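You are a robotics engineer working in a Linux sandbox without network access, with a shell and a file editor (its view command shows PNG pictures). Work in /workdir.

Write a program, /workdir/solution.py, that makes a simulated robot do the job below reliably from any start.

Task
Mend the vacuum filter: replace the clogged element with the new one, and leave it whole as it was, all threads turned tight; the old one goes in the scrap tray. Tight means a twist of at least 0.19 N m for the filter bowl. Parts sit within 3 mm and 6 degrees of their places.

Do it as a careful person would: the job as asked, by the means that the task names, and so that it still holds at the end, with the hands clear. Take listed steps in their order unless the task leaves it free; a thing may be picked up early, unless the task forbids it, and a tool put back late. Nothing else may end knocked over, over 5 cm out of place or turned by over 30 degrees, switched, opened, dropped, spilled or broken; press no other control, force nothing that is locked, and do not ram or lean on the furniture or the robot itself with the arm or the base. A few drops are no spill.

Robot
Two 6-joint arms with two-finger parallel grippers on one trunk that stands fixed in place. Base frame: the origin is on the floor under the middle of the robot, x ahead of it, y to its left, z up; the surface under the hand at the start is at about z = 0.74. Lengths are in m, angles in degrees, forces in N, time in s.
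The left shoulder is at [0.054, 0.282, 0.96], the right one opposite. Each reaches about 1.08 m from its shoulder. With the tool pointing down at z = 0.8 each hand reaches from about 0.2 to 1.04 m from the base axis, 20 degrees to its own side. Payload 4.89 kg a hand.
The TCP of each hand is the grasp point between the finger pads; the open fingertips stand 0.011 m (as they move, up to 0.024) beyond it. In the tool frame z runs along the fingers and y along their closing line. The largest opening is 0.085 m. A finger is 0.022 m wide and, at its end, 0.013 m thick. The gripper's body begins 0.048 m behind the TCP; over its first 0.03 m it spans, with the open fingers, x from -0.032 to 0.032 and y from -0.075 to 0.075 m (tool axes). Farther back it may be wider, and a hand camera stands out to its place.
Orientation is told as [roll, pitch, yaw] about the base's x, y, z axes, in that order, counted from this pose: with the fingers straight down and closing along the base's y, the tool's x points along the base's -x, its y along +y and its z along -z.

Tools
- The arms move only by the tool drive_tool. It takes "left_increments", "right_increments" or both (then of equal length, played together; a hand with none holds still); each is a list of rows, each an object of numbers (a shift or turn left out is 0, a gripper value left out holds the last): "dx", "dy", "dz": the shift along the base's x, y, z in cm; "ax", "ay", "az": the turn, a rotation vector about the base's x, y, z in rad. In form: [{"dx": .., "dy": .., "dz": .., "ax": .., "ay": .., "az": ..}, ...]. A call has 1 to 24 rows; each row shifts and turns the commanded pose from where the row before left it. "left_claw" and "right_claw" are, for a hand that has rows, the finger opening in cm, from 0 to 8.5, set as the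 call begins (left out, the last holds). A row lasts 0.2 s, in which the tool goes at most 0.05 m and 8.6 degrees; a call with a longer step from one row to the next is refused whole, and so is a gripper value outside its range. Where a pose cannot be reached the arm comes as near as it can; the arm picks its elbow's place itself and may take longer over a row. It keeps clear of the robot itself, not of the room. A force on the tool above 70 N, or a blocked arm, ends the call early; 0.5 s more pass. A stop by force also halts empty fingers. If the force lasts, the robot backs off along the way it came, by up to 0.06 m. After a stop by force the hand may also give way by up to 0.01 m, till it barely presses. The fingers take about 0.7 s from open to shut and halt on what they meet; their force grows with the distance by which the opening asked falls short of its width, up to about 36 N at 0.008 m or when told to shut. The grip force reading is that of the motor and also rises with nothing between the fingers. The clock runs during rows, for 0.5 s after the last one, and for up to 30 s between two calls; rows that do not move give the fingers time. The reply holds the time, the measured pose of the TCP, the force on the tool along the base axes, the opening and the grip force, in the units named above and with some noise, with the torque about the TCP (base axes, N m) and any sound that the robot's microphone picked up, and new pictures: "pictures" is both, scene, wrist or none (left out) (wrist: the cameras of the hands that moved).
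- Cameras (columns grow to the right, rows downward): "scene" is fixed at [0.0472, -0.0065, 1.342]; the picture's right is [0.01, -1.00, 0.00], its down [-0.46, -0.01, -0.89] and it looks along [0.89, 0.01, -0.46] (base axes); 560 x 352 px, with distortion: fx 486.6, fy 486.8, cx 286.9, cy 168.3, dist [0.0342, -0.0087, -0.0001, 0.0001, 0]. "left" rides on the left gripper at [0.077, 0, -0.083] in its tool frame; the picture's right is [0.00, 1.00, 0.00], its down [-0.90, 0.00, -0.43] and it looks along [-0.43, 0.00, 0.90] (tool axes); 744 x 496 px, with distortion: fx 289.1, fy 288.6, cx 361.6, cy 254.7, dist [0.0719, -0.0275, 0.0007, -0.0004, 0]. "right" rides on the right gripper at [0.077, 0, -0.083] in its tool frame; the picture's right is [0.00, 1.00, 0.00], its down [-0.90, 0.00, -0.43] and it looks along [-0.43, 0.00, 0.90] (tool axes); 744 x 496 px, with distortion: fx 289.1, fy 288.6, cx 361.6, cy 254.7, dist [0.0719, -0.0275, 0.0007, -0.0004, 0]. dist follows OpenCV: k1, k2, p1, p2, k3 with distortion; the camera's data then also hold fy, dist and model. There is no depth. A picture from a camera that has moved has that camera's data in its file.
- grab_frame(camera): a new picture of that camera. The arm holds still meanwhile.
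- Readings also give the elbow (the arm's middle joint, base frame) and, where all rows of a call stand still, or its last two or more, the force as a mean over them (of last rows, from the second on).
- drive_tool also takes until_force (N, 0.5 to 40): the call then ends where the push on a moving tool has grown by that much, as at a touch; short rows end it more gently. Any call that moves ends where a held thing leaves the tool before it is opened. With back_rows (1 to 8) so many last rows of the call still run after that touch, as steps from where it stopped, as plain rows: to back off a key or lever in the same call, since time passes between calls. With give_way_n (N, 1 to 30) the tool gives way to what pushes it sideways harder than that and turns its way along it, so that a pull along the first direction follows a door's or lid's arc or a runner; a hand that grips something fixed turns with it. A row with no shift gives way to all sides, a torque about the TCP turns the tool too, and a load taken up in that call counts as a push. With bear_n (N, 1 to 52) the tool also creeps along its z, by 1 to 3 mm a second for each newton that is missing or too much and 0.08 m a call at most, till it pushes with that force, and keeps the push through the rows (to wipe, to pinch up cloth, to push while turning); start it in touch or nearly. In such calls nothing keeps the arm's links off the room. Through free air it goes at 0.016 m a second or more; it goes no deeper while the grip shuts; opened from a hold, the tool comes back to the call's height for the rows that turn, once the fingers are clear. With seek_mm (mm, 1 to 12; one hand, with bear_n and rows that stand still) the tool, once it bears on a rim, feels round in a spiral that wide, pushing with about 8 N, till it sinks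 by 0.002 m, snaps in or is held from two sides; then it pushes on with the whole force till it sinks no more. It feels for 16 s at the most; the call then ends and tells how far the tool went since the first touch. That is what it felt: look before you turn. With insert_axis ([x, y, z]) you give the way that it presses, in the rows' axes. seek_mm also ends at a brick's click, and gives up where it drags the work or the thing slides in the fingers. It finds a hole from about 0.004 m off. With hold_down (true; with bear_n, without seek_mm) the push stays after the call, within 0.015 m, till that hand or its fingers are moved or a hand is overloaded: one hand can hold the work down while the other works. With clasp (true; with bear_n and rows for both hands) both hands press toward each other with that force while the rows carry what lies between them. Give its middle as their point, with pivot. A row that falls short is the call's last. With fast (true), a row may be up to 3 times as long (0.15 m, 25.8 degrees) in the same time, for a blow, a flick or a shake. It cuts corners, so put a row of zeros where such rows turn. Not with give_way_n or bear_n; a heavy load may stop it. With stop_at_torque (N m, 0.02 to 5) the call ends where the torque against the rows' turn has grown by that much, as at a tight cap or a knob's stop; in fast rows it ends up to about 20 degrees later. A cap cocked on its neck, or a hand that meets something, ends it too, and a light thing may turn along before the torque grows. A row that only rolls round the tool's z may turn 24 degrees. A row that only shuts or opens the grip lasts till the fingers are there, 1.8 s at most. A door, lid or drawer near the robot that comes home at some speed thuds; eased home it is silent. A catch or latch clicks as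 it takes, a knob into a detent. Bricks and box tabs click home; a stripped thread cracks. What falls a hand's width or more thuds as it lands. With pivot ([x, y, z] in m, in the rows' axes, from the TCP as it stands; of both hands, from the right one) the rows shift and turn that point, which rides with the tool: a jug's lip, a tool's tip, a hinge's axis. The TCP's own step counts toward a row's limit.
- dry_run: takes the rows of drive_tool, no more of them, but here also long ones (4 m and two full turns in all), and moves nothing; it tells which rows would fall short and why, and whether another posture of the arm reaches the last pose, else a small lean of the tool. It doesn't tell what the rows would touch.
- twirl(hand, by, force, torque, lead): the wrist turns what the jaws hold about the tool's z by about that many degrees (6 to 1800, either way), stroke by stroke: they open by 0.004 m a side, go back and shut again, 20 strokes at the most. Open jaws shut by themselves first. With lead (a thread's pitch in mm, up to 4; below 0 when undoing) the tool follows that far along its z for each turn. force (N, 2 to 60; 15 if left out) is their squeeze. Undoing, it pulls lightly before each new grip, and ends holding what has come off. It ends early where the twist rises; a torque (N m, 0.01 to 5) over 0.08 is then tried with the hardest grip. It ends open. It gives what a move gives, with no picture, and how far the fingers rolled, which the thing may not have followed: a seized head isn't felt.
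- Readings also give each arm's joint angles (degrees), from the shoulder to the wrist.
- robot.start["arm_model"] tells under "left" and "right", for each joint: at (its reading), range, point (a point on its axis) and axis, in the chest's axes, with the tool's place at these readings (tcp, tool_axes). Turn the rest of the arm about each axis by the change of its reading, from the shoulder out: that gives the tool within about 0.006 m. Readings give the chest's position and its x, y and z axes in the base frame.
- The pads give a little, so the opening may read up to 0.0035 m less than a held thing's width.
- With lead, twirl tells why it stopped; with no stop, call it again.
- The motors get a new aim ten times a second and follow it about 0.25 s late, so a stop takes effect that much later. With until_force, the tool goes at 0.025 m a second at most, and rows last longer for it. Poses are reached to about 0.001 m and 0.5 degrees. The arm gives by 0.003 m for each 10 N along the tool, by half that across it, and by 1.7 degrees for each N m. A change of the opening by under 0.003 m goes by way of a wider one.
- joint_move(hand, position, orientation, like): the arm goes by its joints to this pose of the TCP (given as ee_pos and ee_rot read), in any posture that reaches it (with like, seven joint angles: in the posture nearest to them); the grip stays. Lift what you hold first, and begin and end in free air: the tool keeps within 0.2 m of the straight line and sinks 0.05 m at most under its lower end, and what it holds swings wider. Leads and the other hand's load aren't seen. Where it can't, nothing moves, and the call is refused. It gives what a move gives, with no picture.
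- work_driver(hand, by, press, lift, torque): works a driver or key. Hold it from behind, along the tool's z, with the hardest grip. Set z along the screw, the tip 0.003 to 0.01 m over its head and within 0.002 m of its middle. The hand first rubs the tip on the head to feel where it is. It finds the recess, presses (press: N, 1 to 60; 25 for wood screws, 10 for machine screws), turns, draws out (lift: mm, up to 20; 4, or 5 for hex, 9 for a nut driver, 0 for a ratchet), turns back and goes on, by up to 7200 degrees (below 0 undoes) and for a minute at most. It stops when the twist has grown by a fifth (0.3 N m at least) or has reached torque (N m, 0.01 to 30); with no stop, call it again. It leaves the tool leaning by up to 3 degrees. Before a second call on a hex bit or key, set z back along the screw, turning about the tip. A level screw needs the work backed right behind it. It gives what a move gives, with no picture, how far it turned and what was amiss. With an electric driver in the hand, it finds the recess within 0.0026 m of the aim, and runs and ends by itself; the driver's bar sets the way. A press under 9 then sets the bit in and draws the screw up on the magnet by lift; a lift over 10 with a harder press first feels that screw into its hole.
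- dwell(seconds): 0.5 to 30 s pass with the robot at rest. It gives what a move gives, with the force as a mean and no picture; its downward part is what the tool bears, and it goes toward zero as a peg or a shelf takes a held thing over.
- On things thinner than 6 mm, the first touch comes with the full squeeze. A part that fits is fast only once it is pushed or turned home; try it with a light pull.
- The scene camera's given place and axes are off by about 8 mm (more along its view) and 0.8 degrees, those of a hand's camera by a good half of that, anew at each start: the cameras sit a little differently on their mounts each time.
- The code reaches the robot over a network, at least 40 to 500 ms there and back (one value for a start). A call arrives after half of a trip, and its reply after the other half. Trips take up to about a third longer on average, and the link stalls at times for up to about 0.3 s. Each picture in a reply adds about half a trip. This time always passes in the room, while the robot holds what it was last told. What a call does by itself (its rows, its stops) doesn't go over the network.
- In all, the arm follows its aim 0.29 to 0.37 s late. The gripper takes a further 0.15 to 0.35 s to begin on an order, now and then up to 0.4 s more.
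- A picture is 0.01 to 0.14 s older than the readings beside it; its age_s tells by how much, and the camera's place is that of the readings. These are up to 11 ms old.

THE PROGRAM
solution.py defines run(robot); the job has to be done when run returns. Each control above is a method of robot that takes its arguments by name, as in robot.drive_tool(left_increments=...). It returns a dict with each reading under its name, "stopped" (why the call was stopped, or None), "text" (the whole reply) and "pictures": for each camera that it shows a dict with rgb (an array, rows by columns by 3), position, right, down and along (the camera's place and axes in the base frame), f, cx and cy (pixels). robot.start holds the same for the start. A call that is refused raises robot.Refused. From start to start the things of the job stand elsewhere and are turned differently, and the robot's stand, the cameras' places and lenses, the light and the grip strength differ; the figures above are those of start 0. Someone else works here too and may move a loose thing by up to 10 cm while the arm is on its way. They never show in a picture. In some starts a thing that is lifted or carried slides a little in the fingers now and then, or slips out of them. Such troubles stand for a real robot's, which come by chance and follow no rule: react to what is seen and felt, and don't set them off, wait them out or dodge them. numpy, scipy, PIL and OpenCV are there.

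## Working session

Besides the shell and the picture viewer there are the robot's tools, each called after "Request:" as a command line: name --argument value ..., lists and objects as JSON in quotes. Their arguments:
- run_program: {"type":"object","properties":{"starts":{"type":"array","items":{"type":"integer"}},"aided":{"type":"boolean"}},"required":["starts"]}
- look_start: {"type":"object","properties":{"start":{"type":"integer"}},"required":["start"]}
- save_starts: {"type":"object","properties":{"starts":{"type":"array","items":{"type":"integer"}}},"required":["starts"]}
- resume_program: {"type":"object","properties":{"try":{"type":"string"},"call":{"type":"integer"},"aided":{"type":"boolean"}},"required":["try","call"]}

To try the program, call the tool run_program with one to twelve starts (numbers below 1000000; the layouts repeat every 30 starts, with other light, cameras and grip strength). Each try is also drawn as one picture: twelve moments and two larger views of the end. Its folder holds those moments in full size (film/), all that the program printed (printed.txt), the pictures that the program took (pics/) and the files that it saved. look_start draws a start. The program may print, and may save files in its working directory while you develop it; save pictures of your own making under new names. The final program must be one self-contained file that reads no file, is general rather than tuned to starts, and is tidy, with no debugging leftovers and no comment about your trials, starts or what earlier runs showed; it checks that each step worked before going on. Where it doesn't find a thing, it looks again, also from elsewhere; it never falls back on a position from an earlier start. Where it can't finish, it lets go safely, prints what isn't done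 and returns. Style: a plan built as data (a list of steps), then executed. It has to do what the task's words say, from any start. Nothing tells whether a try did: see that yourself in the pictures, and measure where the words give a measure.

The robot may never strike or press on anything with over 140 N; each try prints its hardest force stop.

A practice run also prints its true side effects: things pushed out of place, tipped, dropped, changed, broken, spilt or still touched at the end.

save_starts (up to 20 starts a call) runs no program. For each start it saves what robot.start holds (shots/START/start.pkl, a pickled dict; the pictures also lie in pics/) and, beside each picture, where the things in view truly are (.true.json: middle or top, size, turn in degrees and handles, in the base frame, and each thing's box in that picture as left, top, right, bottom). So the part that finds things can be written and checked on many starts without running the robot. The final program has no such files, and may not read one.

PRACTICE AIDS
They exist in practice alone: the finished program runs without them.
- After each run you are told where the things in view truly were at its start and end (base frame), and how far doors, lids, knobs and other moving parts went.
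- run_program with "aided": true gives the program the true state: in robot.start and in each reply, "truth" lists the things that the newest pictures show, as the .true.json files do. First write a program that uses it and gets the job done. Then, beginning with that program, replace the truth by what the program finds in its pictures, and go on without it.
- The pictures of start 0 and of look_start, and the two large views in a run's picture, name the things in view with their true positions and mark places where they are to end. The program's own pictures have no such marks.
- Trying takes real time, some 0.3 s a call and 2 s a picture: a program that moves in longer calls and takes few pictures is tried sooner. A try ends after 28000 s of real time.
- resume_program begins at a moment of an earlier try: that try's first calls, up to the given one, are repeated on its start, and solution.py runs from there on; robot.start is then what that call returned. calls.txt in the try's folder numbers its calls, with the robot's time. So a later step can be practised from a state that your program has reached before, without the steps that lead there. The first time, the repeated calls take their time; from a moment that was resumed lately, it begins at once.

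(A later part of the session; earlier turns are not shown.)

```bash
cd /workdir; grep -vE "VIEW|has_colour|find_site|likely_poses|^  [0-9]+ [rl] " runs/020_start76/log.txt | head -90 | cut -c1-260
```

```text
==== CHECK find the filter, the tray and the leaflet
>> calibrate
   * choose 1.0s (28, [0.756, -0.061, 0.897, -130.11, 0.0], 0.085, 'awk', np.float64(0.0))
   * fit_mount 2.2s ([0.7672, -0.0606, -45.0405], [-0.9, 4.4, -2.5, 5.2, -2.3, 4.6], ([0.767, -0.06, 0.808], 'tilt', 0, 'yaw', -135.0))
==== CHECK find the filter, the tray and the leaflet
==== CHECK unscrew the bowl and stand it aside
   * choose 1.9s (28, [0.756, -0.061, 0.922, -0.041, 0.0], 0.085, 'awk', np.float64(0.0))
   * measure 5.4s ('the bowl', [0.7788, -0.0569, 0.8168], [0.45, 0.23, 0.86], 'tilt', 31, 'fit', 0.41, 'TRUE', ([0.767, -0.06, 0.817], 'tilt', 0, 'yaw', -135.0))
   * choose 0.8s (28, [0.779, -0.057, 0.922, -90.041, 0.0], 0.085, 'awk', np.float64(0.0))
   * measure 4.7s ('the bowl', [0.779, -0.054, 0.8165], [0.46, 0.29, 0.84], 'tilt', 33, 'fit', 0.34, 'TRUE', ([0.767, -0.06, 0.817], 'tilt', 0, 'yaw', -135.0))
   * choose 0.7s (28, [0.767, -0.061, 1.04, -0.041, 0.0], 0.085, 'awk', np.float64(0.0))
   * choose 1.5s (28, [0.767, -0.061, 0.922, -90.041, 0.0], 0.085, 'awk', np.float64(0.0))
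   * measure 1.0s ('the bowl', [0.7539, -0.0422, 0.8135], [-0.43, 0.64, 0.63], 'tilt', 51, 'fit', 0.45, 'TRUE', ([0.767, -0.06, 0.817], 'tilt', 0, 'yaw', -135.0))
   * choose 0.5s (28, [0.754, -0.042, 0.919, -0.041, 0.0], 0.085, 'awk', np.float64(0.0))
   * measure 1.0s ('the bowl', [0.7623, -0.039, 0.8162], [-0.13, 0.76, 0.64], 'tilt', 50, 'fit', 0.42, 'TRUE', ([0.767, -0.06, 0.817], 'tilt', 0, 'yaw', -135.0))
   * is_at 65.0s ('the bowl', 'aside', False)
>> pick the bowl
   * choose 0.5s (60, [0.761, -0.034, 0.821, -80.156, 0.0], 0.079, 'awk', np.float64(0.0))
PRINT Trouble while trying to unscrew the bowl and stand it aside: the bowl is no longer seen where it was.
>> make_safe
==== CHECK unscrew the bowl and stand it aside
   * choose 0.2s (28, [0.762, -0.039, 0.921, -0.041, 0.0], 0.085, 'awk', np.float64(0.0))
   * measure 1.4s ('the bowl', [0.7559, -0.0415, 0.8122], [-0.41, 0.68, 0.6], 'tilt', 53, 'fit', 0.38, 'TRUE', ([0.767, -0.06, 0.817], 'tilt', 0, 'yaw', -135.0))
   * is_at 7.7s ('the bowl', 'aside', False)
>> pick the bowl
   * choose 0.6s (60, [0.753, -0.037, 0.816, -50.695, 0.0], 0.079, 'awk', np.float64(0.0))
PRINT Trouble while trying to unscrew the bowl and stand it aside: the fingers closed to 0.047 m, which is not on the bowl.
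>> make_safe
==== CHECK unscrew the bowl and stand it aside
   * choose 0.5s (28, [0.756, -0.041, 0.917, -0.041, 0.0], 0.085, 'awk', np.float64(0.0))
   * measure 1.5s ('the bowl', [0.7506, -0.0372, 0.8204], [-0.45, 0.74, 0.5], 'tilt', 60, 'fit', 0.37, 'TRUE', ([0.767, -0.06, 0.817], 'tilt', 0, 'yaw', -135.0))
   * is_at 8.6s ('the bowl', 'aside', False)
>> pick the bowl
   * choose 0.8s (60, [0.747, -0.032, 0.824, -50.751, 0.0], 0.079, 'awk', np.float64(0.0))
PRINT Trouble while trying to unscrew the bowl and stand it aside: the fingers closed to 0.026 m, which is not on the bowl.
>> make_safe
==== CHECK unscrew the bowl and stand it aside
   * choose 0.2s (28, [0.751, -0.037, 0.925, -0.041, 0.0], 0.085, 'awk', np.float64(0.0))
   * measure 4.4s ('the bowl', [0.7724, -0.048, 0.823], [0.31, 0.42, 0.85], 'tilt', 32, 'fit', 0.36, 'TRUE', ([0.767, -0.06, 0.817], 'tilt', 0, 'yaw', -135.0))
   * choose 0.9s (28, [0.751, -0.037, 1.04, -90.041, 0.0], 0.085, 'awk', np.float64(0.0))
   * choose 0.4s (28, [0.755, 0.011, 1.052, -80.041, -15.0], 0.085, 'awk', np.float64(0.0))
>> calibrate
   * choose 0.4s (28, [0.767, -0.061, 0.897, 39.959, 0.0], 0.085, 'awk', np.float64(0.0))
   * fit_mount 0.7s ([0.7675, -0.0596, -45.1413], [2.5, -0.4, -6.4, 0.0, -0.6, -0.6], ([0.767, -0.06, 0.808], 'tilt', 0, 'yaw', -135.0))
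   * choose 0.5s (28, [0.91, 0.141, 0.878, -90.141, 0.0], 0.085, 'awk', np.float64(0.1))
   * measure 2.4s ('the bowl', [0.9029, 0.1396, 0.8067], [0.57, -0.64, 0.52], 'tilt', 59, 'fit', 0.09, 'TRUE', ([0.767, -0.06, 0.817], 'tilt', 0, 'yaw', -135.0))
   * choose 0.9s (28, [0.767, -0.061, 0.922, -0.141, 0.0], 0.085, 'awk', np.float64(0.0))
   * measure 1.3s ('the bowl', [0.7711, -0.0485, 0.8243], [0.14, 0.4, 0.91], 'tilt', 25, 'fit', 0.38, 'TRUE', ([0.767, -0.06, 0.817], 'tilt', 0, 'yaw', -135.0))
   * is_at 79.6s ('the bowl', 'aside', False)
>> pick the bowl
   * choose 0.7s (60, [0.772, -0.046, 0.831, 70.669, 0.0], 0.079, 'awk', np.float64(0.0))
      TEXT ['stopped in row 1 (left hand): TOUCH']
PRINT Trouble while trying to unscrew the bowl and stand it aside: the bowl does not come free.
>> make_safe
==== CHECK unscrew the bowl and stand it aside
   * choose 0.3s (28, [0.771, -0.049, 0.929, -90.141, 0.0], 0.085, 'awk', np.float64(0.0))
   * measure 1.7s ('the bowl', [0.7508, -0.0447, 0.8112], [-0.57, 0.5, 0.65], 'tilt', 50, 'fit', 0.48, 'TRUE', ([0.767, -0.06, 0.817], 'tilt', 0, 'yaw', -135.0))
   * choose 0.8s (28, [0.751, -0.045, 0.916, -0.141, 0.0], 0.085, 'awk', np.float64(0.0))
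   * measure 1.5s ('the bowl', [0.7702, -0.0474, 0.8187], [0.11, 0.44, 0.89], 'tilt', 27, 'fit', 0.49, 'TRUE', ([0.767, -0.06, 0.817], 'tilt', 0, 'yaw', -135.0))
   * is_at 16.8s ('the bowl', 'aside', False)
>> pick the bowl
   * choose 0.9s (60, [0.771, -0.044, 0.825, -112.318, 0.0], 0.079, 'awk', np.float64(0.0))
      TEXT ['stopped in row 1 (left hand): TOUCH']
PRINT Trouble while trying to unscrew the bowl and stand it aside: the bowl does not come free.
>> make_safe
==== CHECK unscrew the bowl and stand it aside
   * choose 0.2s (28, [0.77, -0.047, 0.924, -0.141, 0.0], 0.085, 'awk', np.float64(0.0))
   * measure 3.8s ('the bowl', [0.7499, -0.0431, 0.8139], [-0.55, 0.54, 0.63], 'tilt', 51, 'fit', 0.45, 'TRUE', ([0.767, -0.06, 0.817], 'tilt', 0, 'yaw', -135.0))
   * choose 0.6s (28, [0.75, -0.043, 0.919, -90.141, 0.0], 0.085, 'awk', np.float64(0.0))
   * measure 3.4s ('the bowl', [0.7699, -0.0469, 0.8161], [0.09, 0.46, 0.88], 'tilt', 28, 'fit', 0.46, 'TRUE', ([0.767, -0.06, 0.817], 'tilt', 0, 'yaw', -135.0))
   * is_at 20.7s ('the bowl', 'aside', False)
>> pick the bowl
   * choose 0.6s (60, [0.771, -0.044, 0.822, -109.58, 0.0], 0.079, 'awk', np.float64(0.0))
      TEXT ['stopped in row 1 (left hand): TOUCH']
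PRINT Trouble while trying to unscrew the bowl and stand it aside: the bowl does not come free.
>> make_safe
==== CHECK unscrew the bowl and stand it aside
   * choose 0.4s (28, [0.77, -0.047, 0.921, -0.141, 0.0], 0.085, 'awk', np.float64(0.0))
   * measure 4.2s ('the bowl', [0.757, -0.0404, 0.8123], [-0.36, 0.66, 0.66], 'tilt', 49, 'fit', 0.47, 'TRUE', ([0.767, -0.06, 0.817], 'tilt', 0, 'yaw', -135.0))
   * is_at 11.3s ('the bowl', 'aside', False)
>> pick the bowl
   * choose 0.8s (60, [0.754, -0.036, 0.817, -53.274, 0.0], 0.079, 'awk', np.float64(0.0))
PRINT Trouble while trying to unscrew the bowl and stand it aside: the fingers closed to 0.047 m, which is not on the bowl.
>> make_safe
==== CHECK unscrew the bowl and stand it aside
   * choose 0.3s (28, [0.757, -0.04, 0.917, -0.141, 0.0], 0.085, 'awk', np.float64(0.0))
   * measure 3.9s ('the bowl', [0.7732, -0.0593, 0.8168], [0.18, 0.05, 0.98], 'tilt', 11, 'fit', 0.49, 'TRUE', ([0.767, -0.06, 0.817], 'tilt', 0, 'yaw', -135.0))
   * choose 0.8s (28, [0.773, -0.059, 0.922, -90.141, 0.0], 0.085, 'awk', np.float64(0.0))
   * measure 2.1s ('the bowl', [0.7559, -0.0412, 0.8113], [-0.39, 0.64, 0.66], 'tilt', 49, 'fit', 0.44, 'TRUE', ([0.767, -0.06, 0.817], 'tilt', 0, 'yaw', -135.0))
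   * is_at 20.4s ('the bowl', 'aside', False)
```

```bash
cd /workdir; grep -n "INJECTED" runs/020_start65/log.txt runs/020_start73/log.txt;  grep -vE "VIEW|has_colour|find_site|likely_poses" runs/020_start65/log.txt | grep -B12 -A14 INJECTED | cut -c1-260
```

```text
runs/020_start65/log.txt:267:INJECTED SLIP the bowl row 10 of 17 [0.4252, -0.0692, 0.9029]
runs/020_start73/log.txt:91:INJECTED SLIP the bowl row 5 of 16 [0.3924, -0.0232, 0.8691]
  172 r t=304.6 n=1 {'until_force': 5} p=[0.5537, 0.0259, 0.8146] r=[0.1, 0.1, 0.4] F=[-0.1, 0.1, -0.4] M=[0.05, 0.01, 0.0] gap=0.0794
  173 r t=305.6 n=1 {'until_force': 5} p=[0.5532, 0.0263, 0.809] r=[0.1, 0.0, 0.4] F=[-0.1, 0.1, 0.4] M=[-0.01, -0.03, -0.01] gap=0.0794
  174 r t=306.6 n=1 {'until_force': 5} p=[0.5539, 0.0263, 0.8014] r=[0.1, 0.0, 0.4] F=[-0.2, -0.2, 0.4] M=[-0.01, 0.0, -0.02] gap=0.0794
  175 r t=307.6 n=1 {'until_force': 5} p=[0.5555, 0.0254, 0.7934] r=[0.1, 0.0, 0.4] F=[-0.3, 0.0, -0.2] M=[-0.01, 0.0, 0.02] gap=0.0794
  176 r t=308.6 n=1 {'until_force': 5} p=[0.5544, 0.0242, 0.7878] r=[0.1, 0.0, 0.4] F=[0.1, 0.5, -0.1] M=[-0.01, 0.01, 0.0] gap=0.0794
  177 r t=309.6 n=1 {'until_force': 5} p=[0.5528, 0.0259, 0.7814] r=[0.0, 0.0, -0.1] F=[0.1, 0.4, 0.5] M=[0.0, 0.02, 0.01] gap=0.0794
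  178 r t=311.9 n=2 {'right_claw': 0.0} p=[0.5528, 0.0258, 0.7814] r=[0.0, 0.0, -0.1] F=[0.3, -0.3, -0.3] M=[0.01, 0.03, 0.01] gap=0.0532
  179 r t=313.3 n=1 {'until_force': 10} p=[0.5531, 0.0253, 0.7971] r=[0.0, 0.0, -0.1] F=[-0.7, 0.0, -1.1] M=[-0.02, 0.01, -0.01] gap=0.0532
   * take_up 0.0s ([-0.0006, 0.0, 0.0067], [0.0, 0.0, -1.0])
>> put seat
  180 r t=314.2 n=1  p=[0.554, 0.0259, 0.8109] r=[0.0, 0.1, -0.1] F=[0.7, -0.4, -0.1] M=[0.01, -0.03, 0.04] gap=0.0532
   * choose 0.2s (11, [0.383, -0.1, 0.833, 0.105, 0.0], 0.076, 'awk', np.float64(0.0))
INJECTED SLIP the bowl row 10 of 17 [0.4252, -0.0692, 0.9029]
PRINT Trouble while trying to put the bowl back on its neck: the bowl slipped out of the fingers.
>> make_safe
  182 r t=321.2 n=1 {'right_claw': 1.9} p=[0.4252, -0.0692, 0.9028] r=[-0.1, 0.1, -0.1] F=[0.5, 0.5, 0.1] M=[0.01, 0.0, 0.0] gap=0.0188
==== CHECK unscrew the bowl and stand it aside
   * choose 0.2s (28, [0.425, -0.069, 1.04, 45.105, 0.0], 0.085, 'awk', np.float64(0.0))
  184 r t=324.7 n=8 {'right_claw': 8.5} p=[0.4249, -0.0693, 1.0398] r=[0.2, -0.1, -44.8] F=[-0.4, -0.8, 0.3] M=[-0.03, -0.03, 0.07] gap=0.0851
      TEXT ['heard: thud']
  186 r t=328.5 n=14 {'right_claw': 8.5} p=[0.4265, -0.0705, 1.0402] r=[-0.1, -0.2, 45.4] F=[-0.3, 0.0, 0.2] M=[-0.02, 0.02, -0.02] gap=0.0851
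   * choose 1.8s (28, [0.617, -0.417, 0.88, -44.895, 0.0], 0.085, 'awk', np.float64(0.0))
  189 r t=338.6 n=17 {'right_claw': 8.5} p=[0.6169, -0.4151, 0.8809] r=[0.0, -0.2, 45.3] F=[0.5, -0.3, -0.6] M=[0.02, -0.05, 0.01] gap=0.0851
  191 r t=342.5 n=14 {'right_claw': 8.5} p=[0.6187, -0.417, 0.8804] r=[-0.2, -0.2, -44.8] F=[0.4, -0.5, 0.5] M=[0.05, -0.03, -0.04] gap=0.0851
   * measure 2.4s ('the bowl', [0.6272, -0.4147, 0.7685], [0.98, 0.22, 0.0], 'tilt', 90, 'fit', -0.06, 'TRUE', ([0.491, 0.606, 0.028], 'tilt', 92, 'yaw', 40.0))
   * choose 0.8s (28, [0.384, -0.1, 0.922, 45.105, 0.0], 0.085, 'awk', np.float64(0.0))
  194 r t=348.8 n=16 {'right_claw': 8.5} p=[0.386, -0.0999, 0.9206] r=[-0.2, -0.3, -44.8] F=[-0.3, -0.8, 0.2] M=[-0.01, -0.04, 0.02] gap=0.0851
```

```bash
cd /workdir; grep -vE "VIEW|has_colour|find_site|likely_poses|^  [0-9]+ [rl] " runs/020_start73/log.txt | head -100 | cut -c1-240
```

```text
==== CHECK find the filter, the tray and the leaflet
>> calibrate
   * choose 0.9s (28, [0.378, 0.055, 0.897, -85.299, 0.0], 0.085, 'awk', np.float64(0.0))
   * fit_mount 2.5s ([0.3848, 0.0503, -0.194], [0.3, 0.3, 4.4, 4.4, 0.6, 1.2], ([0.385, 0.05, 0.808], 'tilt', 0, 'yaw', -90.0))
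==== CHECK find the filter, the tray and the leaflet
==== CHECK unscrew the bowl and stand it aside
   * choose 1.8s (28, [0.378, 0.055, 0.922, 44.806, 0.0], 0.085, 'awk', np.float64(0.0))
   * measure 7.2s ('the bowl', [0.3852, 0.0504, 0.817], [0.0, 0.0, 1.0], 'tilt', 0, 'fit', 0.57, 'TRUE', ([0.385, 0.05, 0.817], 'tilt', 0, 'yaw', -90.0))
   * is_at 15.8s ('the bowl', 'aside', False)
>> unscrew
      TEXT ['stopped in row 1 (right hand): TOUCH']
      TEXT ['stopped in row 1 (right hand): TOUCH']
      TEXT ['stopped in row 1 (right hand): TOUCH']
      TEXT ['stopped in row 1 (right hand): TOUCH']
      TEXT ['stopped in row 1 (right hand): TOUCH']
   * take_up 0.0s ([0.0, 0.0, 0.007], [0.0, 0.0, -1.0])
>> put aside
   * choose 0.4s (275, [0.4, -0.1, 0.782, -0.194, 0.0], 0.076, 'awk', np.float64(0.0))
INJECTED SLIP the bowl row 5 of 16 [0.3924, -0.0232, 0.8691]
PRINT Trouble while trying to unscrew the bowl and stand it aside: the bowl slipped out of the fingers.
>> make_safe
==== CHECK unscrew the bowl and stand it aside
   * choose 0.2s (28, [0.392, -0.023, 1.04, -45.194, 0.0], 0.085, 'awk', np.float64(0.0))
   * choose 2.2s (28, [0.475, -0.194, 0.874, 44.806, 0.0], 0.085, 'awk', np.float64(0.0))
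   * measure 8.5s ('the bowl', [0.4757, -0.1937, 0.7685], [-0.09, 1.0, 0.0], 'tilt', 90, 'fit', 0.64, 'TRUE', ([0.476, -0.195, 0.768], 'tilt', 92, 'yaw', 1.0))
   * is_at 39.5s ('the bowl', 'aside', False)
>> pick the bowl
   * choose 1.0s (120, [0.475, -0.187, 0.769, -84.805, -24.0], 0.079, 'awk', np.float64(0.0))
   * take_up 0.0s ([-0.0059, -0.0, 0.0027], [0.91, -0.0, -0.41])
>> put aside
   * choose 0.6s (275, [0.38, -0.1, 0.782, -30.194, 66.0], 0.076, 'awk', np.float64(0.0))
      TEXT ['stopped in row 3 (right hand): the held thing left the tool; the commanded pose is now the measured one']
PRINT Trouble while trying to unscrew the bowl and stand it aside: the bowl slipped out of the fingers.
>> make_safe
==== CHECK unscrew the bowl and stand it aside
   * choose 0.2s (28, [0.474, -0.187, 1.04, 44.806, 0.0], 0.085, 'awk', np.float64(0.0))
   * choose 2.5s (28, [0.6, -0.202, 0.87, 104.806, -15.0], 0.085, 'awk', np.float64(0.0))
   * measure 4.4s ('the bowl', [0.5946, -0.1753, 0.7685], [-0.28, 0.96, 0.0], 'tilt', 90, 'fit', 0.78, 'TRUE', ([0.595, -0.176, 0.768], 'tilt', 92, 'yaw', 18.0))
   * is_at 30.3s ('the bowl', 'aside', False)
>> pick the bowl
   * choose 0.9s (120, [0.595, -0.175, 0.768, 106.228, 0.0], 0.079, 'awk', np.float64(0.0))
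   * take_up 0.0s ([0.0006, 0.0, 0.0004], [-1.0, -0.0, 0.0])
>> put aside
   * choose 0.5s (275, [0.401, -0.1, 0.769, -0.194, 0.0], 0.076, 'awk', np.float64(0.0))
      TEXT ['stopped in row 1 (right hand): TOUCH']
==== CHECK unscrew the bowl and stand it aside
   * choose 0.2s (28, [0.4, -0.1, 0.874, 44.806, 0.0], 0.085, 'awk', np.float64(0.0))
   * measure 3.9s ('the bowl', [0.4006, -0.1019, 0.7685], [1.0, -0.01, 0.0], 'tilt', 90, 'fit', 0.75, 'TRUE', ([0.399, -0.102, 0.768], 'tilt', 92, 'yaw', -88.0))
   * is_at 11.2s ('the bowl', 'aside', False)
>> pick the bowl
   * choose 0.8s (120, [0.401, -0.102, 0.768, -0.706, 0.0], 0.079, 'awk', np.float64(0.0))
   * take_up 0.0s ([0.0004, -0.0, 0.0003], [-1.0, -0.0, 0.0])
>> put aside
   * choose 0.4s (275, [0.4, -0.1, 0.769, -0.194, 0.0], 0.076, 'awk', np.float64(0.0))
      TEXT ['stopped in row 1 (right hand): TOUCH']
==== CHECK unscrew the bowl and stand it aside
   * choose 0.4s (28, [0.4, -0.1, 0.874, 44.806, 0.0], 0.085, 'awk', np.float64(0.0))
   * measure 4.7s ('the bowl', [0.3998, -0.0945, 0.7685], [1.0, -0.02, 0.0], 'tilt', 90, 'fit', 0.72, 'TRUE', ([0.398, -0.095, 0.768], 'tilt', 92, 'yaw', -86.0))
   * is_at 11.1s ('the bowl', 'aside', False)
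>> pick the bowl
   * choose 1.2s (120, [0.4, -0.095, 0.768, -0.89, 0.0], 0.079, 'awk', np.float64(0.0))
   * take_up 0.0s ([0.0, 0.0, -0.0003], [-1.0, -0.0, 0.0])
>> put aside
   * choose 0.5s (275, [0.4, -0.1, 0.768, -0.194, 0.0], 0.076, 'awk', np.float64(0.0))
      TEXT ['stopped in row 1 (right hand): TOUCH']
==== CHECK unscrew the bowl and stand it aside
   * choose 0.2s (28, [0.4, -0.1, 0.874, 44.806, 0.0], 0.085, 'awk', np.float64(0.0))
   * measure 7.1s ('the bowl', [0.4009, -0.1043, 0.7685], [1.0, 0.01, 0.0], 'tilt', 90, 'fit', 0.76, 'TRUE', ([0.399, -0.105, 0.768], 'tilt', 92, 'yaw', -87.0))
   * is_at 14.9s ('the bowl', 'aside', False)
>> pick the bowl
   * choose 1.0s (120, [0.401, -0.104, 0.768, 0.52, 0.0], 0.079, 'awk', np.float64(0.0))
   * take_up 0.0s ([-0.0001, -0.0, -0.0005], [-1.0, -0.0, 0.0])
>> put aside
   * choose 0.5s (275, [0.4, -0.1, 0.768, -0.194, 0.0], 0.076, 'awk', np.float64(0.0))
      TEXT ['stopped in row 1 (right hand): TOUCH']
==== CHECK unscrew the bowl and stand it aside
   * choose 0.3s (28, [0.4, -0.1, 0.874, 44.806, 0.0], 0.085, 'awk', np.float64(0.0))
   * measure 2.0s ('the bowl', [0.3988, -0.1006, 0.7685], [1.0, 0.0, 0.0], 'tilt', 90, 'fit', 0.75, 'TRUE', ([0.398, -0.1, 0.768], 'tilt', 92, 'yaw', -87.0))
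   * is_at 8.4s ('the bowl', 'aside', False)
>> pick the bowl
   * choose 0.8s (120, [0.399, -0.101, 0.768, 0.152, 0.0], 0.079, 'awk', np.float64(0.0))
   * take_up 0.0s ([0.0, -0.0, 0.0007], [-1.0, 0.0, 0.0])
>> put aside
   * choose 0.4s (275, [0.4, -0.1, 0.769, -0.194, 0.0], 0.076, 'awk', np.float64(0.0))
      TEXT ['stopped in row 1 (right hand): TOUCH']
==== CHECK unscrew the bowl and stand it aside
   * choose 0.3s (28, [0.4, -0.1, 0.874, 44.806, 0.0], 0.085, 'awk', np.float64(0.0))
   * measure 1.9s ('the bowl', [0.3939, -0.0694, 0.7814], [0.82, -0.33, 0.48], 'tilt', 61, 'fit', 0.26, 'TRUE', ([0.4, -0.062, 0.768], 'tilt', 92, 'yaw', 85.0))
   * choose 0.9s (28, [0.401, -0.1, 1.04, -45.194, 0.0], 0.085, 'awk', np.float64(0.0))
   * choose 2.1s (28, [0.401, -0.062, 0.874, 44.806, 0.0], 0.085, 'awk', np.float64(0.0))
   * measure 1.7s ('the bowl', [0.402, -0.0624, 0.7685], [1.0, -0.06, 0.0], 'tilt', 90, 'fit', 0.63, 'TRUE', ([0.4, -0.062, 0.768], 'tilt', 92, 'yaw', 85.0))
   * is_at 35.4s ('the bowl', 'aside', False)
>> pick the bowl
   * choose 1.3s (120, [0.402, -0.062, 0.768, -11.496, 0.0], 0.079, 'awk', np.float64(1.29))
   * take_up 0.0s ([-0.0004, -0.0, -0.0003], [-1.0, 0.0, 0.0])
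>> put aside
   * choose 0.5s (275, [0.4, -0.1, 0.768, -0.194, 0.0], 0.076, 'awk', np.float64(0.0))
      TEXT ['stopped in row 1 (right hand): TOUCH']
==== CHECK unscrew the bowl and stand it aside
   * choose 0.4s (28, [0.4, -0.1, 0.874, 44.806, 0.0], 0.085, 'awk', np.float64(0.0))
```

```bash
cd /workdir; for s in 72 74; do echo "#### $s"; grep -vE "VIEW|has_colour|find_site|likely_poses|^  [0-9]+ [rl] |choose|TOUCH" runs/020_start$s/log.txt | sed -n '/CHECK put the clogged/,/CHECK put the bowl back/p' | cut -c1-220; done
```

```text
#### 72
==== CHECK put the clogged element in the scrap tray
   * measure 3.4s ('the clogged element', [0.3851, -0.05, 0.808], [0.0, 0.0, 1.0], 'tilt', 0, 'fit', 0.79, 'TRUE', ([0.385, -0.05, 0.808], 'tilt', 0, 'yaw', -90.0))
   * is_at 10.7s ('the clogged element', 'tray', False)
>> pick the clogged element
   * take_up 0.0s ([0.0008, -0.0, 0.0151], [0.0, 0.0, -1.0])
>> put tray
INJECTED SLIP the clogged element row 7 of 20 [0.3742, 0.0788, 0.8428]
PRINT Trouble while trying to put the clogged element in the scrap tray: the clogged element slipped out of the fingers.
>> make_safe
==== CHECK unscrew the bowl and stand it aside
   * measure 1.7s ('the bowl', [0.3809, -0.1985, 0.775], [0.0, 0.0, 1.0], 'tilt', 0, 'fit', 0.66, 'TRUE', ([0.38, -0.199, 0.775], 'tilt', 0, 'yaw', -2.0))
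   * is_at 8.5s ('the bowl', 'aside', True)
==== CHECK put the clogged element in the scrap tray
   * measure 3.3s ('the clogged element', [0.3779, 0.0482, 0.766], [0.0, 0.0, 1.0], 'tilt', 0, 'fit', 0.84, 'TRUE', ([0.378, 0.049, 0.766], 'tilt', 0, 'yaw', -88.0))
   * is_at 25.1s ('the clogged element', 'tray', False)
>> pick the clogged element
PRINT Trouble while trying to put the clogged element in the scrap tray: the fingers closed to 0.000 m, which is not on the clogged element.
>> make_safe
==== CHECK unscrew the bowl and stand it aside
   * measure 4.7s ('the bowl', [0.3809, -0.1983, 0.775], [0.0, 0.0, 1.0], 'tilt', 0, 'fit', 0.68, 'TRUE', ([0.38, -0.199, 0.775], 'tilt', 0, 'yaw', -2.0))
   * is_at 12.8s ('the bowl', 'aside', True)
==== CHECK put the clogged element in the scrap tray
   * measure 2.7s ('the clogged element', [0.3904, 0.0238, 0.766], [0.0, 0.0, 1.0], 'tilt', 0, 'fit', -0.18, 'TRUE', ([0.324, 0.074, 0.766], 'tilt', 0, 'yaw', -87.0))
   * measure 3.8s ('the clogged element', [0.3245, 0.0743, 0.766], [0.0, 0.0, 1.0], 'tilt', 0, 'fit', 0.77, 'TRUE', ([0.324, 0.074, 0.766], 'tilt', 0, 'yaw', -87.0))
   * is_at 29.7s ('the clogged element', 'tray', False)
>> pick the clogged element
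   * take_up 0.0s ([-0.0002, 0.0, 0.0157], [0.0, 0.0, -1.0])
>> put tray
==== CHECK put the clogged element in the scrap tray
   * measure 6.1s ('the clogged element', [0.3721, 0.188, 0.77], [0.0, 0.0, 1.0], 'tilt', 0, 'fit', 0.7, 'TRUE', ([0.372, 0.188, 0.77], 'tilt', 0, 'yaw', -148.0))
   * is_at 12.9s ('the clogged element', 'tray', True)
==== CHECK seat the new element
   * measure 4.6s ('the new element', [0.4184, -0.3191, 0.766], [0.0, 0.0, 1.0], 'tilt', 0, 'fit', 0.85, 'TRUE', ([0.418, -0.318, 0.766], 'tilt', 0, 'yaw', 177.0))
   * is_at 12.7s ('the new element', 'seat', False)
>> pick the new element
   * take_up 0.0s ([0.0002, 0.0, 0.0151], [0.0, 0.0, -1.0])
>> put seat
==== CHECK seat the new element
   * measure 1.4s ('the new element', [0.3855, -0.0508, 0.808], [0.0, 0.0, 1.0], 'tilt', 0, 'fit', 0.76, 'TRUE', ([0.385, -0.05, 0.808], 'tilt', 0, 'yaw', 176.0))
   * is_at 7.7s ('the new element', 'seat', True)
==== CHECK put the bowl back on its neck
#### 74
==== CHECK put the clogged element in the scrap tray
   * measure 3.5s ('the clogged element', [0.3862, -0.0, 0.808], [0.0, 0.0, 1.0], 'tilt', 0, 'fit', 0.78, 'TRUE', ([0.385, 0.0, 0.808], 'tilt', 0, 'yaw', -90.0))
   * is_at 12.6s ('the clogged element', 'tray', False)
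>> pick the clogged element
   * take_up 0.0s ([0.0003, -0.0, 0.0153], [0.0, 0.0, -1.0])
>> put tray
INJECTED SLIP the clogged element row 2 of 20 [0.3798, 0.0641, 0.8667]
PRINT Trouble while trying to put the clogged element in the scrap tray: the clogged element slipped out of the fingers.
>> make_safe
==== CHECK unscrew the bowl and stand it aside
   * measure 4.0s ('the bowl', [0.4625, -0.1404, 0.775], [0.0, 0.0, 1.0], 'tilt', 0, 'fit', 0.78, 'TRUE', ([0.462, -0.139, 0.775], 'tilt', 0, 'yaw', -5.0))
   * is_at 11.6s ('the bowl', 'aside', True)
==== CHECK put the clogged element in the scrap tray
   * measure 3.7s ('the clogged element', [0.3988, 0.1333, 0.7675], [-0.17, 0.77, 0.61], 'tilt', 52, 'fit', 0.56, 'TRUE', ([0.402, 0.134, 0.755], 'tilt', 90, 'yaw', 180.0))
   * is_at 26.0s ('the clogged element', 'tray', False)
>> pick the clogged element
   * take_up 0.0s ([-0.0005, 0.0, 0.0012], [-0.79, -0.0, -0.61])
>> put tray
PRINT Trouble while trying to put the clogged element in the scrap tray: the clogged element slipped out of the fingers.
>> make_safe
==== CHECK unscrew the bowl and stand it aside
   * measure 2.5s ('the bowl', [0.4633, -0.1394, 0.775], [0.0, 0.0, 1.0], 'tilt', 0, 'fit', 0.71, 'TRUE', ([0.462, -0.139, 0.775], 'tilt', 0, 'yaw', -5.0))
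   * is_at 9.9s ('the bowl', 'aside', True)
==== CHECK put the clogged element in the scrap tray
   * measure 2.3s ('the clogged element', [0.3852, 0.1283, 0.755], [-0.15, 0.99, 0.0], 'tilt', 90, 'fit', 0.6, 'TRUE', ([0.385, 0.129, 0.755], 'tilt', 90, 'yaw', -172.0))
   * is_at 22.5s ('the clogged element', 'tray', False)
>> pick the clogged element
   * take_up 0.0s ([0.0002, -0.0, 0.0133], [-1.0, -0.0, 0.0])
>> put tray
PRINT Trouble while trying to put the clogged element in the scrap tray: the clogged element slipped out of the fingers.
>> make_safe
==== CHECK unscrew the bowl and stand it aside
   * measure 6.1s ('the bowl', [0.4618, -0.1394, 0.775], [0.0, 0.0, 1.0], 'tilt', 0, 'fit', 0.75, 'TRUE', ([0.462, -0.139, 0.775], 'tilt', 0, 'yaw', -5.0))
   * is_at 14.4s ('the bowl', 'aside', True)
==== CHECK put the clogged element in the scrap tray
   * measure 2.6s ('the clogged element', [0.3911, 0.1285, 0.755], [-0.2, 0.98, 0.0], 'tilt', 90, 'fit', 0.58, 'TRUE', ([0.391, 0.129, 0.755], 'tilt', 90, 'yaw', 11.0))
   * is_at 29.3s ('the clogged element', 'tray', False)
>> pick the clogged element
   * take_up 0.0s ([-0.0004, -0.0, 0.0129], [-1.0, -0.0, 0.0])
>> put tray
==== CHECK put the clogged element in the scrap tray
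   * measure 1.7s ('the clogged element', [0.3694, 0.2379, 0.759], [1.0, -0.01, 0.0], 'tilt', 90, 'fit', 0.74, 'TRUE', ([0.369, 0.238, 0.759], 'tilt', 90, 'yaw', -90.0))
   * is_at 8.1s ('the clogged element', 'tray', True)
==== CHECK seat the new element
   * measure 3.2s ('the new element', [0.4184, -0.2257, 0.766], [0.0, 0.0, 1.0], 'tilt', 0, 'fit', 0.89, 'TRUE', ([0.419, -0.226, 0.766], 'tilt', 0, 'yaw', -153.0))
   * is_at 12.0s ('the new element', 'seat', False)
>> pick the new element
   * take_up 0.0s ([-0.0, 0.0, 0.0148], [0.0, 0.0, -1.0])
>> put seat
==== CHECK seat the new element
   * measure 1.8s ('the new element', [0.384, -0.0004, 0.808], [0.0, 0.0, 1.0], 'tilt', 0, 'fit', 0.75, 'TRUE', ([0.385, 0.0, 0.808], 'tilt', 0, 'yaw', -166.0))
   * is_at 8.3s ('the new element', 'seat', True)
==== CHECK put the bowl back on its neck
```

```bash
cd /workdir; grep -B1 "left the tool" runs/0*/log.txt | grep -v "^--" | cut -c1-200 | tail -60
```

```text
runs/010_start10/log.txt-[go] t=167.9 p=[0.3373, -0.1671, 0.891] r=[-0.4, 0.0, 0.2] F=[0.7, 0.9, -0.1] M=[-0.02, 0.04, 0.0] gap=0.0001 g=18.6
runs/010_start10/log.txt:    TEXT: ['stopped in row 5 (right hand): the held thing left the tool; the commanded pose is now the measured one']
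runs/010_start15/log.txt-[go] t=104.1 p=[0.4334, -0.0511, 0.885] r=[-0.3, -0.1, 89.6] F=[0.2, 0.3, 0.9] M=[0.0, 0.02, -0.04] gap=0.0 g=18.8
runs/010_start15/log.txt:    TEXT: ['stopped in row 5 (right hand): the held thing left the tool; the commanded pose is now the measured one']
runs/010_start15/log.txt-[go] t=161.0 p=[0.4341, -0.05, 0.8761] r=[-0.7, -3.5, -3.4] F=[-12.8, -9.9, 57.8] M=[-0.8, 0.44, -0.28] gap=0.0494 g=22.8
runs/010_start15/log.txt:    TEXT: ['stops so far: 6, the hardest at 91 N', 'stopped in row 3 (right hand): the held thing left the tool; the commanded pose is now the measured one']
runs/010_start7/log.txt-[go] t=102.3 p=[0.3649, -0.0846, 0.8834] r=[0.1, -0.2, 26.4] F=[0.2, -0.7, 0.5] M=[-0.02, 0.01, 0.03] gap=0.0 g=19.6
runs/010_start7/log.txt:    TEXT: ['stopped in row 11 (right hand): the held thing left the tool; the commanded pose is now the measured one']
runs/012_start1/log.txt-  176 r t=411.7 n=17  p=[0.3719, 0.0057, 0.9085] r=[-0.6, -0.3, -21.0] F=[0.0, 0.3, -0.4] M=[-0.01, -0.03, 0.01] gap=0.0001
runs/012_start1/log.txt:      TEXT ['stops so far: 1, the hardest at 70 N', 'stopped in row 1 (right hand): the held thing left the tool; the commanded pose is now the measured one']
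runs/013_start0/log.txt-  59 r t=166.7 n=3  p=[0.7649, -0.0613, 0.9065] r=[0.2, 0.0, 45.0] F=[0.3, -0.3, -0.6] M=[0.01, -0.02, 0.04] gap=0.0001
runs/013_start0/log.txt:      TEXT ['stopped in row 3 (right hand): the held thing left the tool; the commanded pose is now the measured one']
runs/013_start7/log.txt-  110 r t=256.0 n=18  p=[0.4352, 0.0013, 0.8714] r=[0.2, 0.0, -0.2] F=[-0.7, 0.7, 1.5] M=[0.04, 0.01, -0.01] gap=0.0
runs/013_start7/log.txt:      TEXT ['stopped in row 18 (right hand): the held thing left the tool; the commanded pose is now the measured one']
runs/019_start0/log.txt-  198 r t=401.8 n=17  p=[0.6948, -0.2358, 0.8286] r=[-0.4, 66.2, -105.3] F=[-1.0, 0.2, -0.7] M=[0.0, -0.01, 0.02] gap=0.0
runs/019_start0/log.txt:      TEXT ['stopped in row 17 (right hand): the held thing left the tool; the commanded pose is now the measured one']
runs/020_start71/log.txt-  65 r t=159.2 n=17  p=[0.4837, -0.0996, 0.9025] r=[-0.1, -0.1, 90.1] F=[0.0, -0.4, 0.7] M=[-0.02, 0.0, 0.01] gap=0.0
runs/020_start71/log.txt:      TEXT ['stopped in row 1 (right hand): the held thing left the tool; the commanded pose is now the measured one']
runs/020_start73/log.txt-  99 r t=207.8 n=3  p=[0.4744, -0.1873, 0.8275] r=[-0.2, -23.9, -84.9] F=[-0.2, 0.1, -0.5] M=[0.02, 0.05, -0.02] gap=0.0
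runs/020_start73/log.txt:      TEXT ['stopped in row 3 (right hand): the held thing left the tool; the commanded pose is now the measured one']
```

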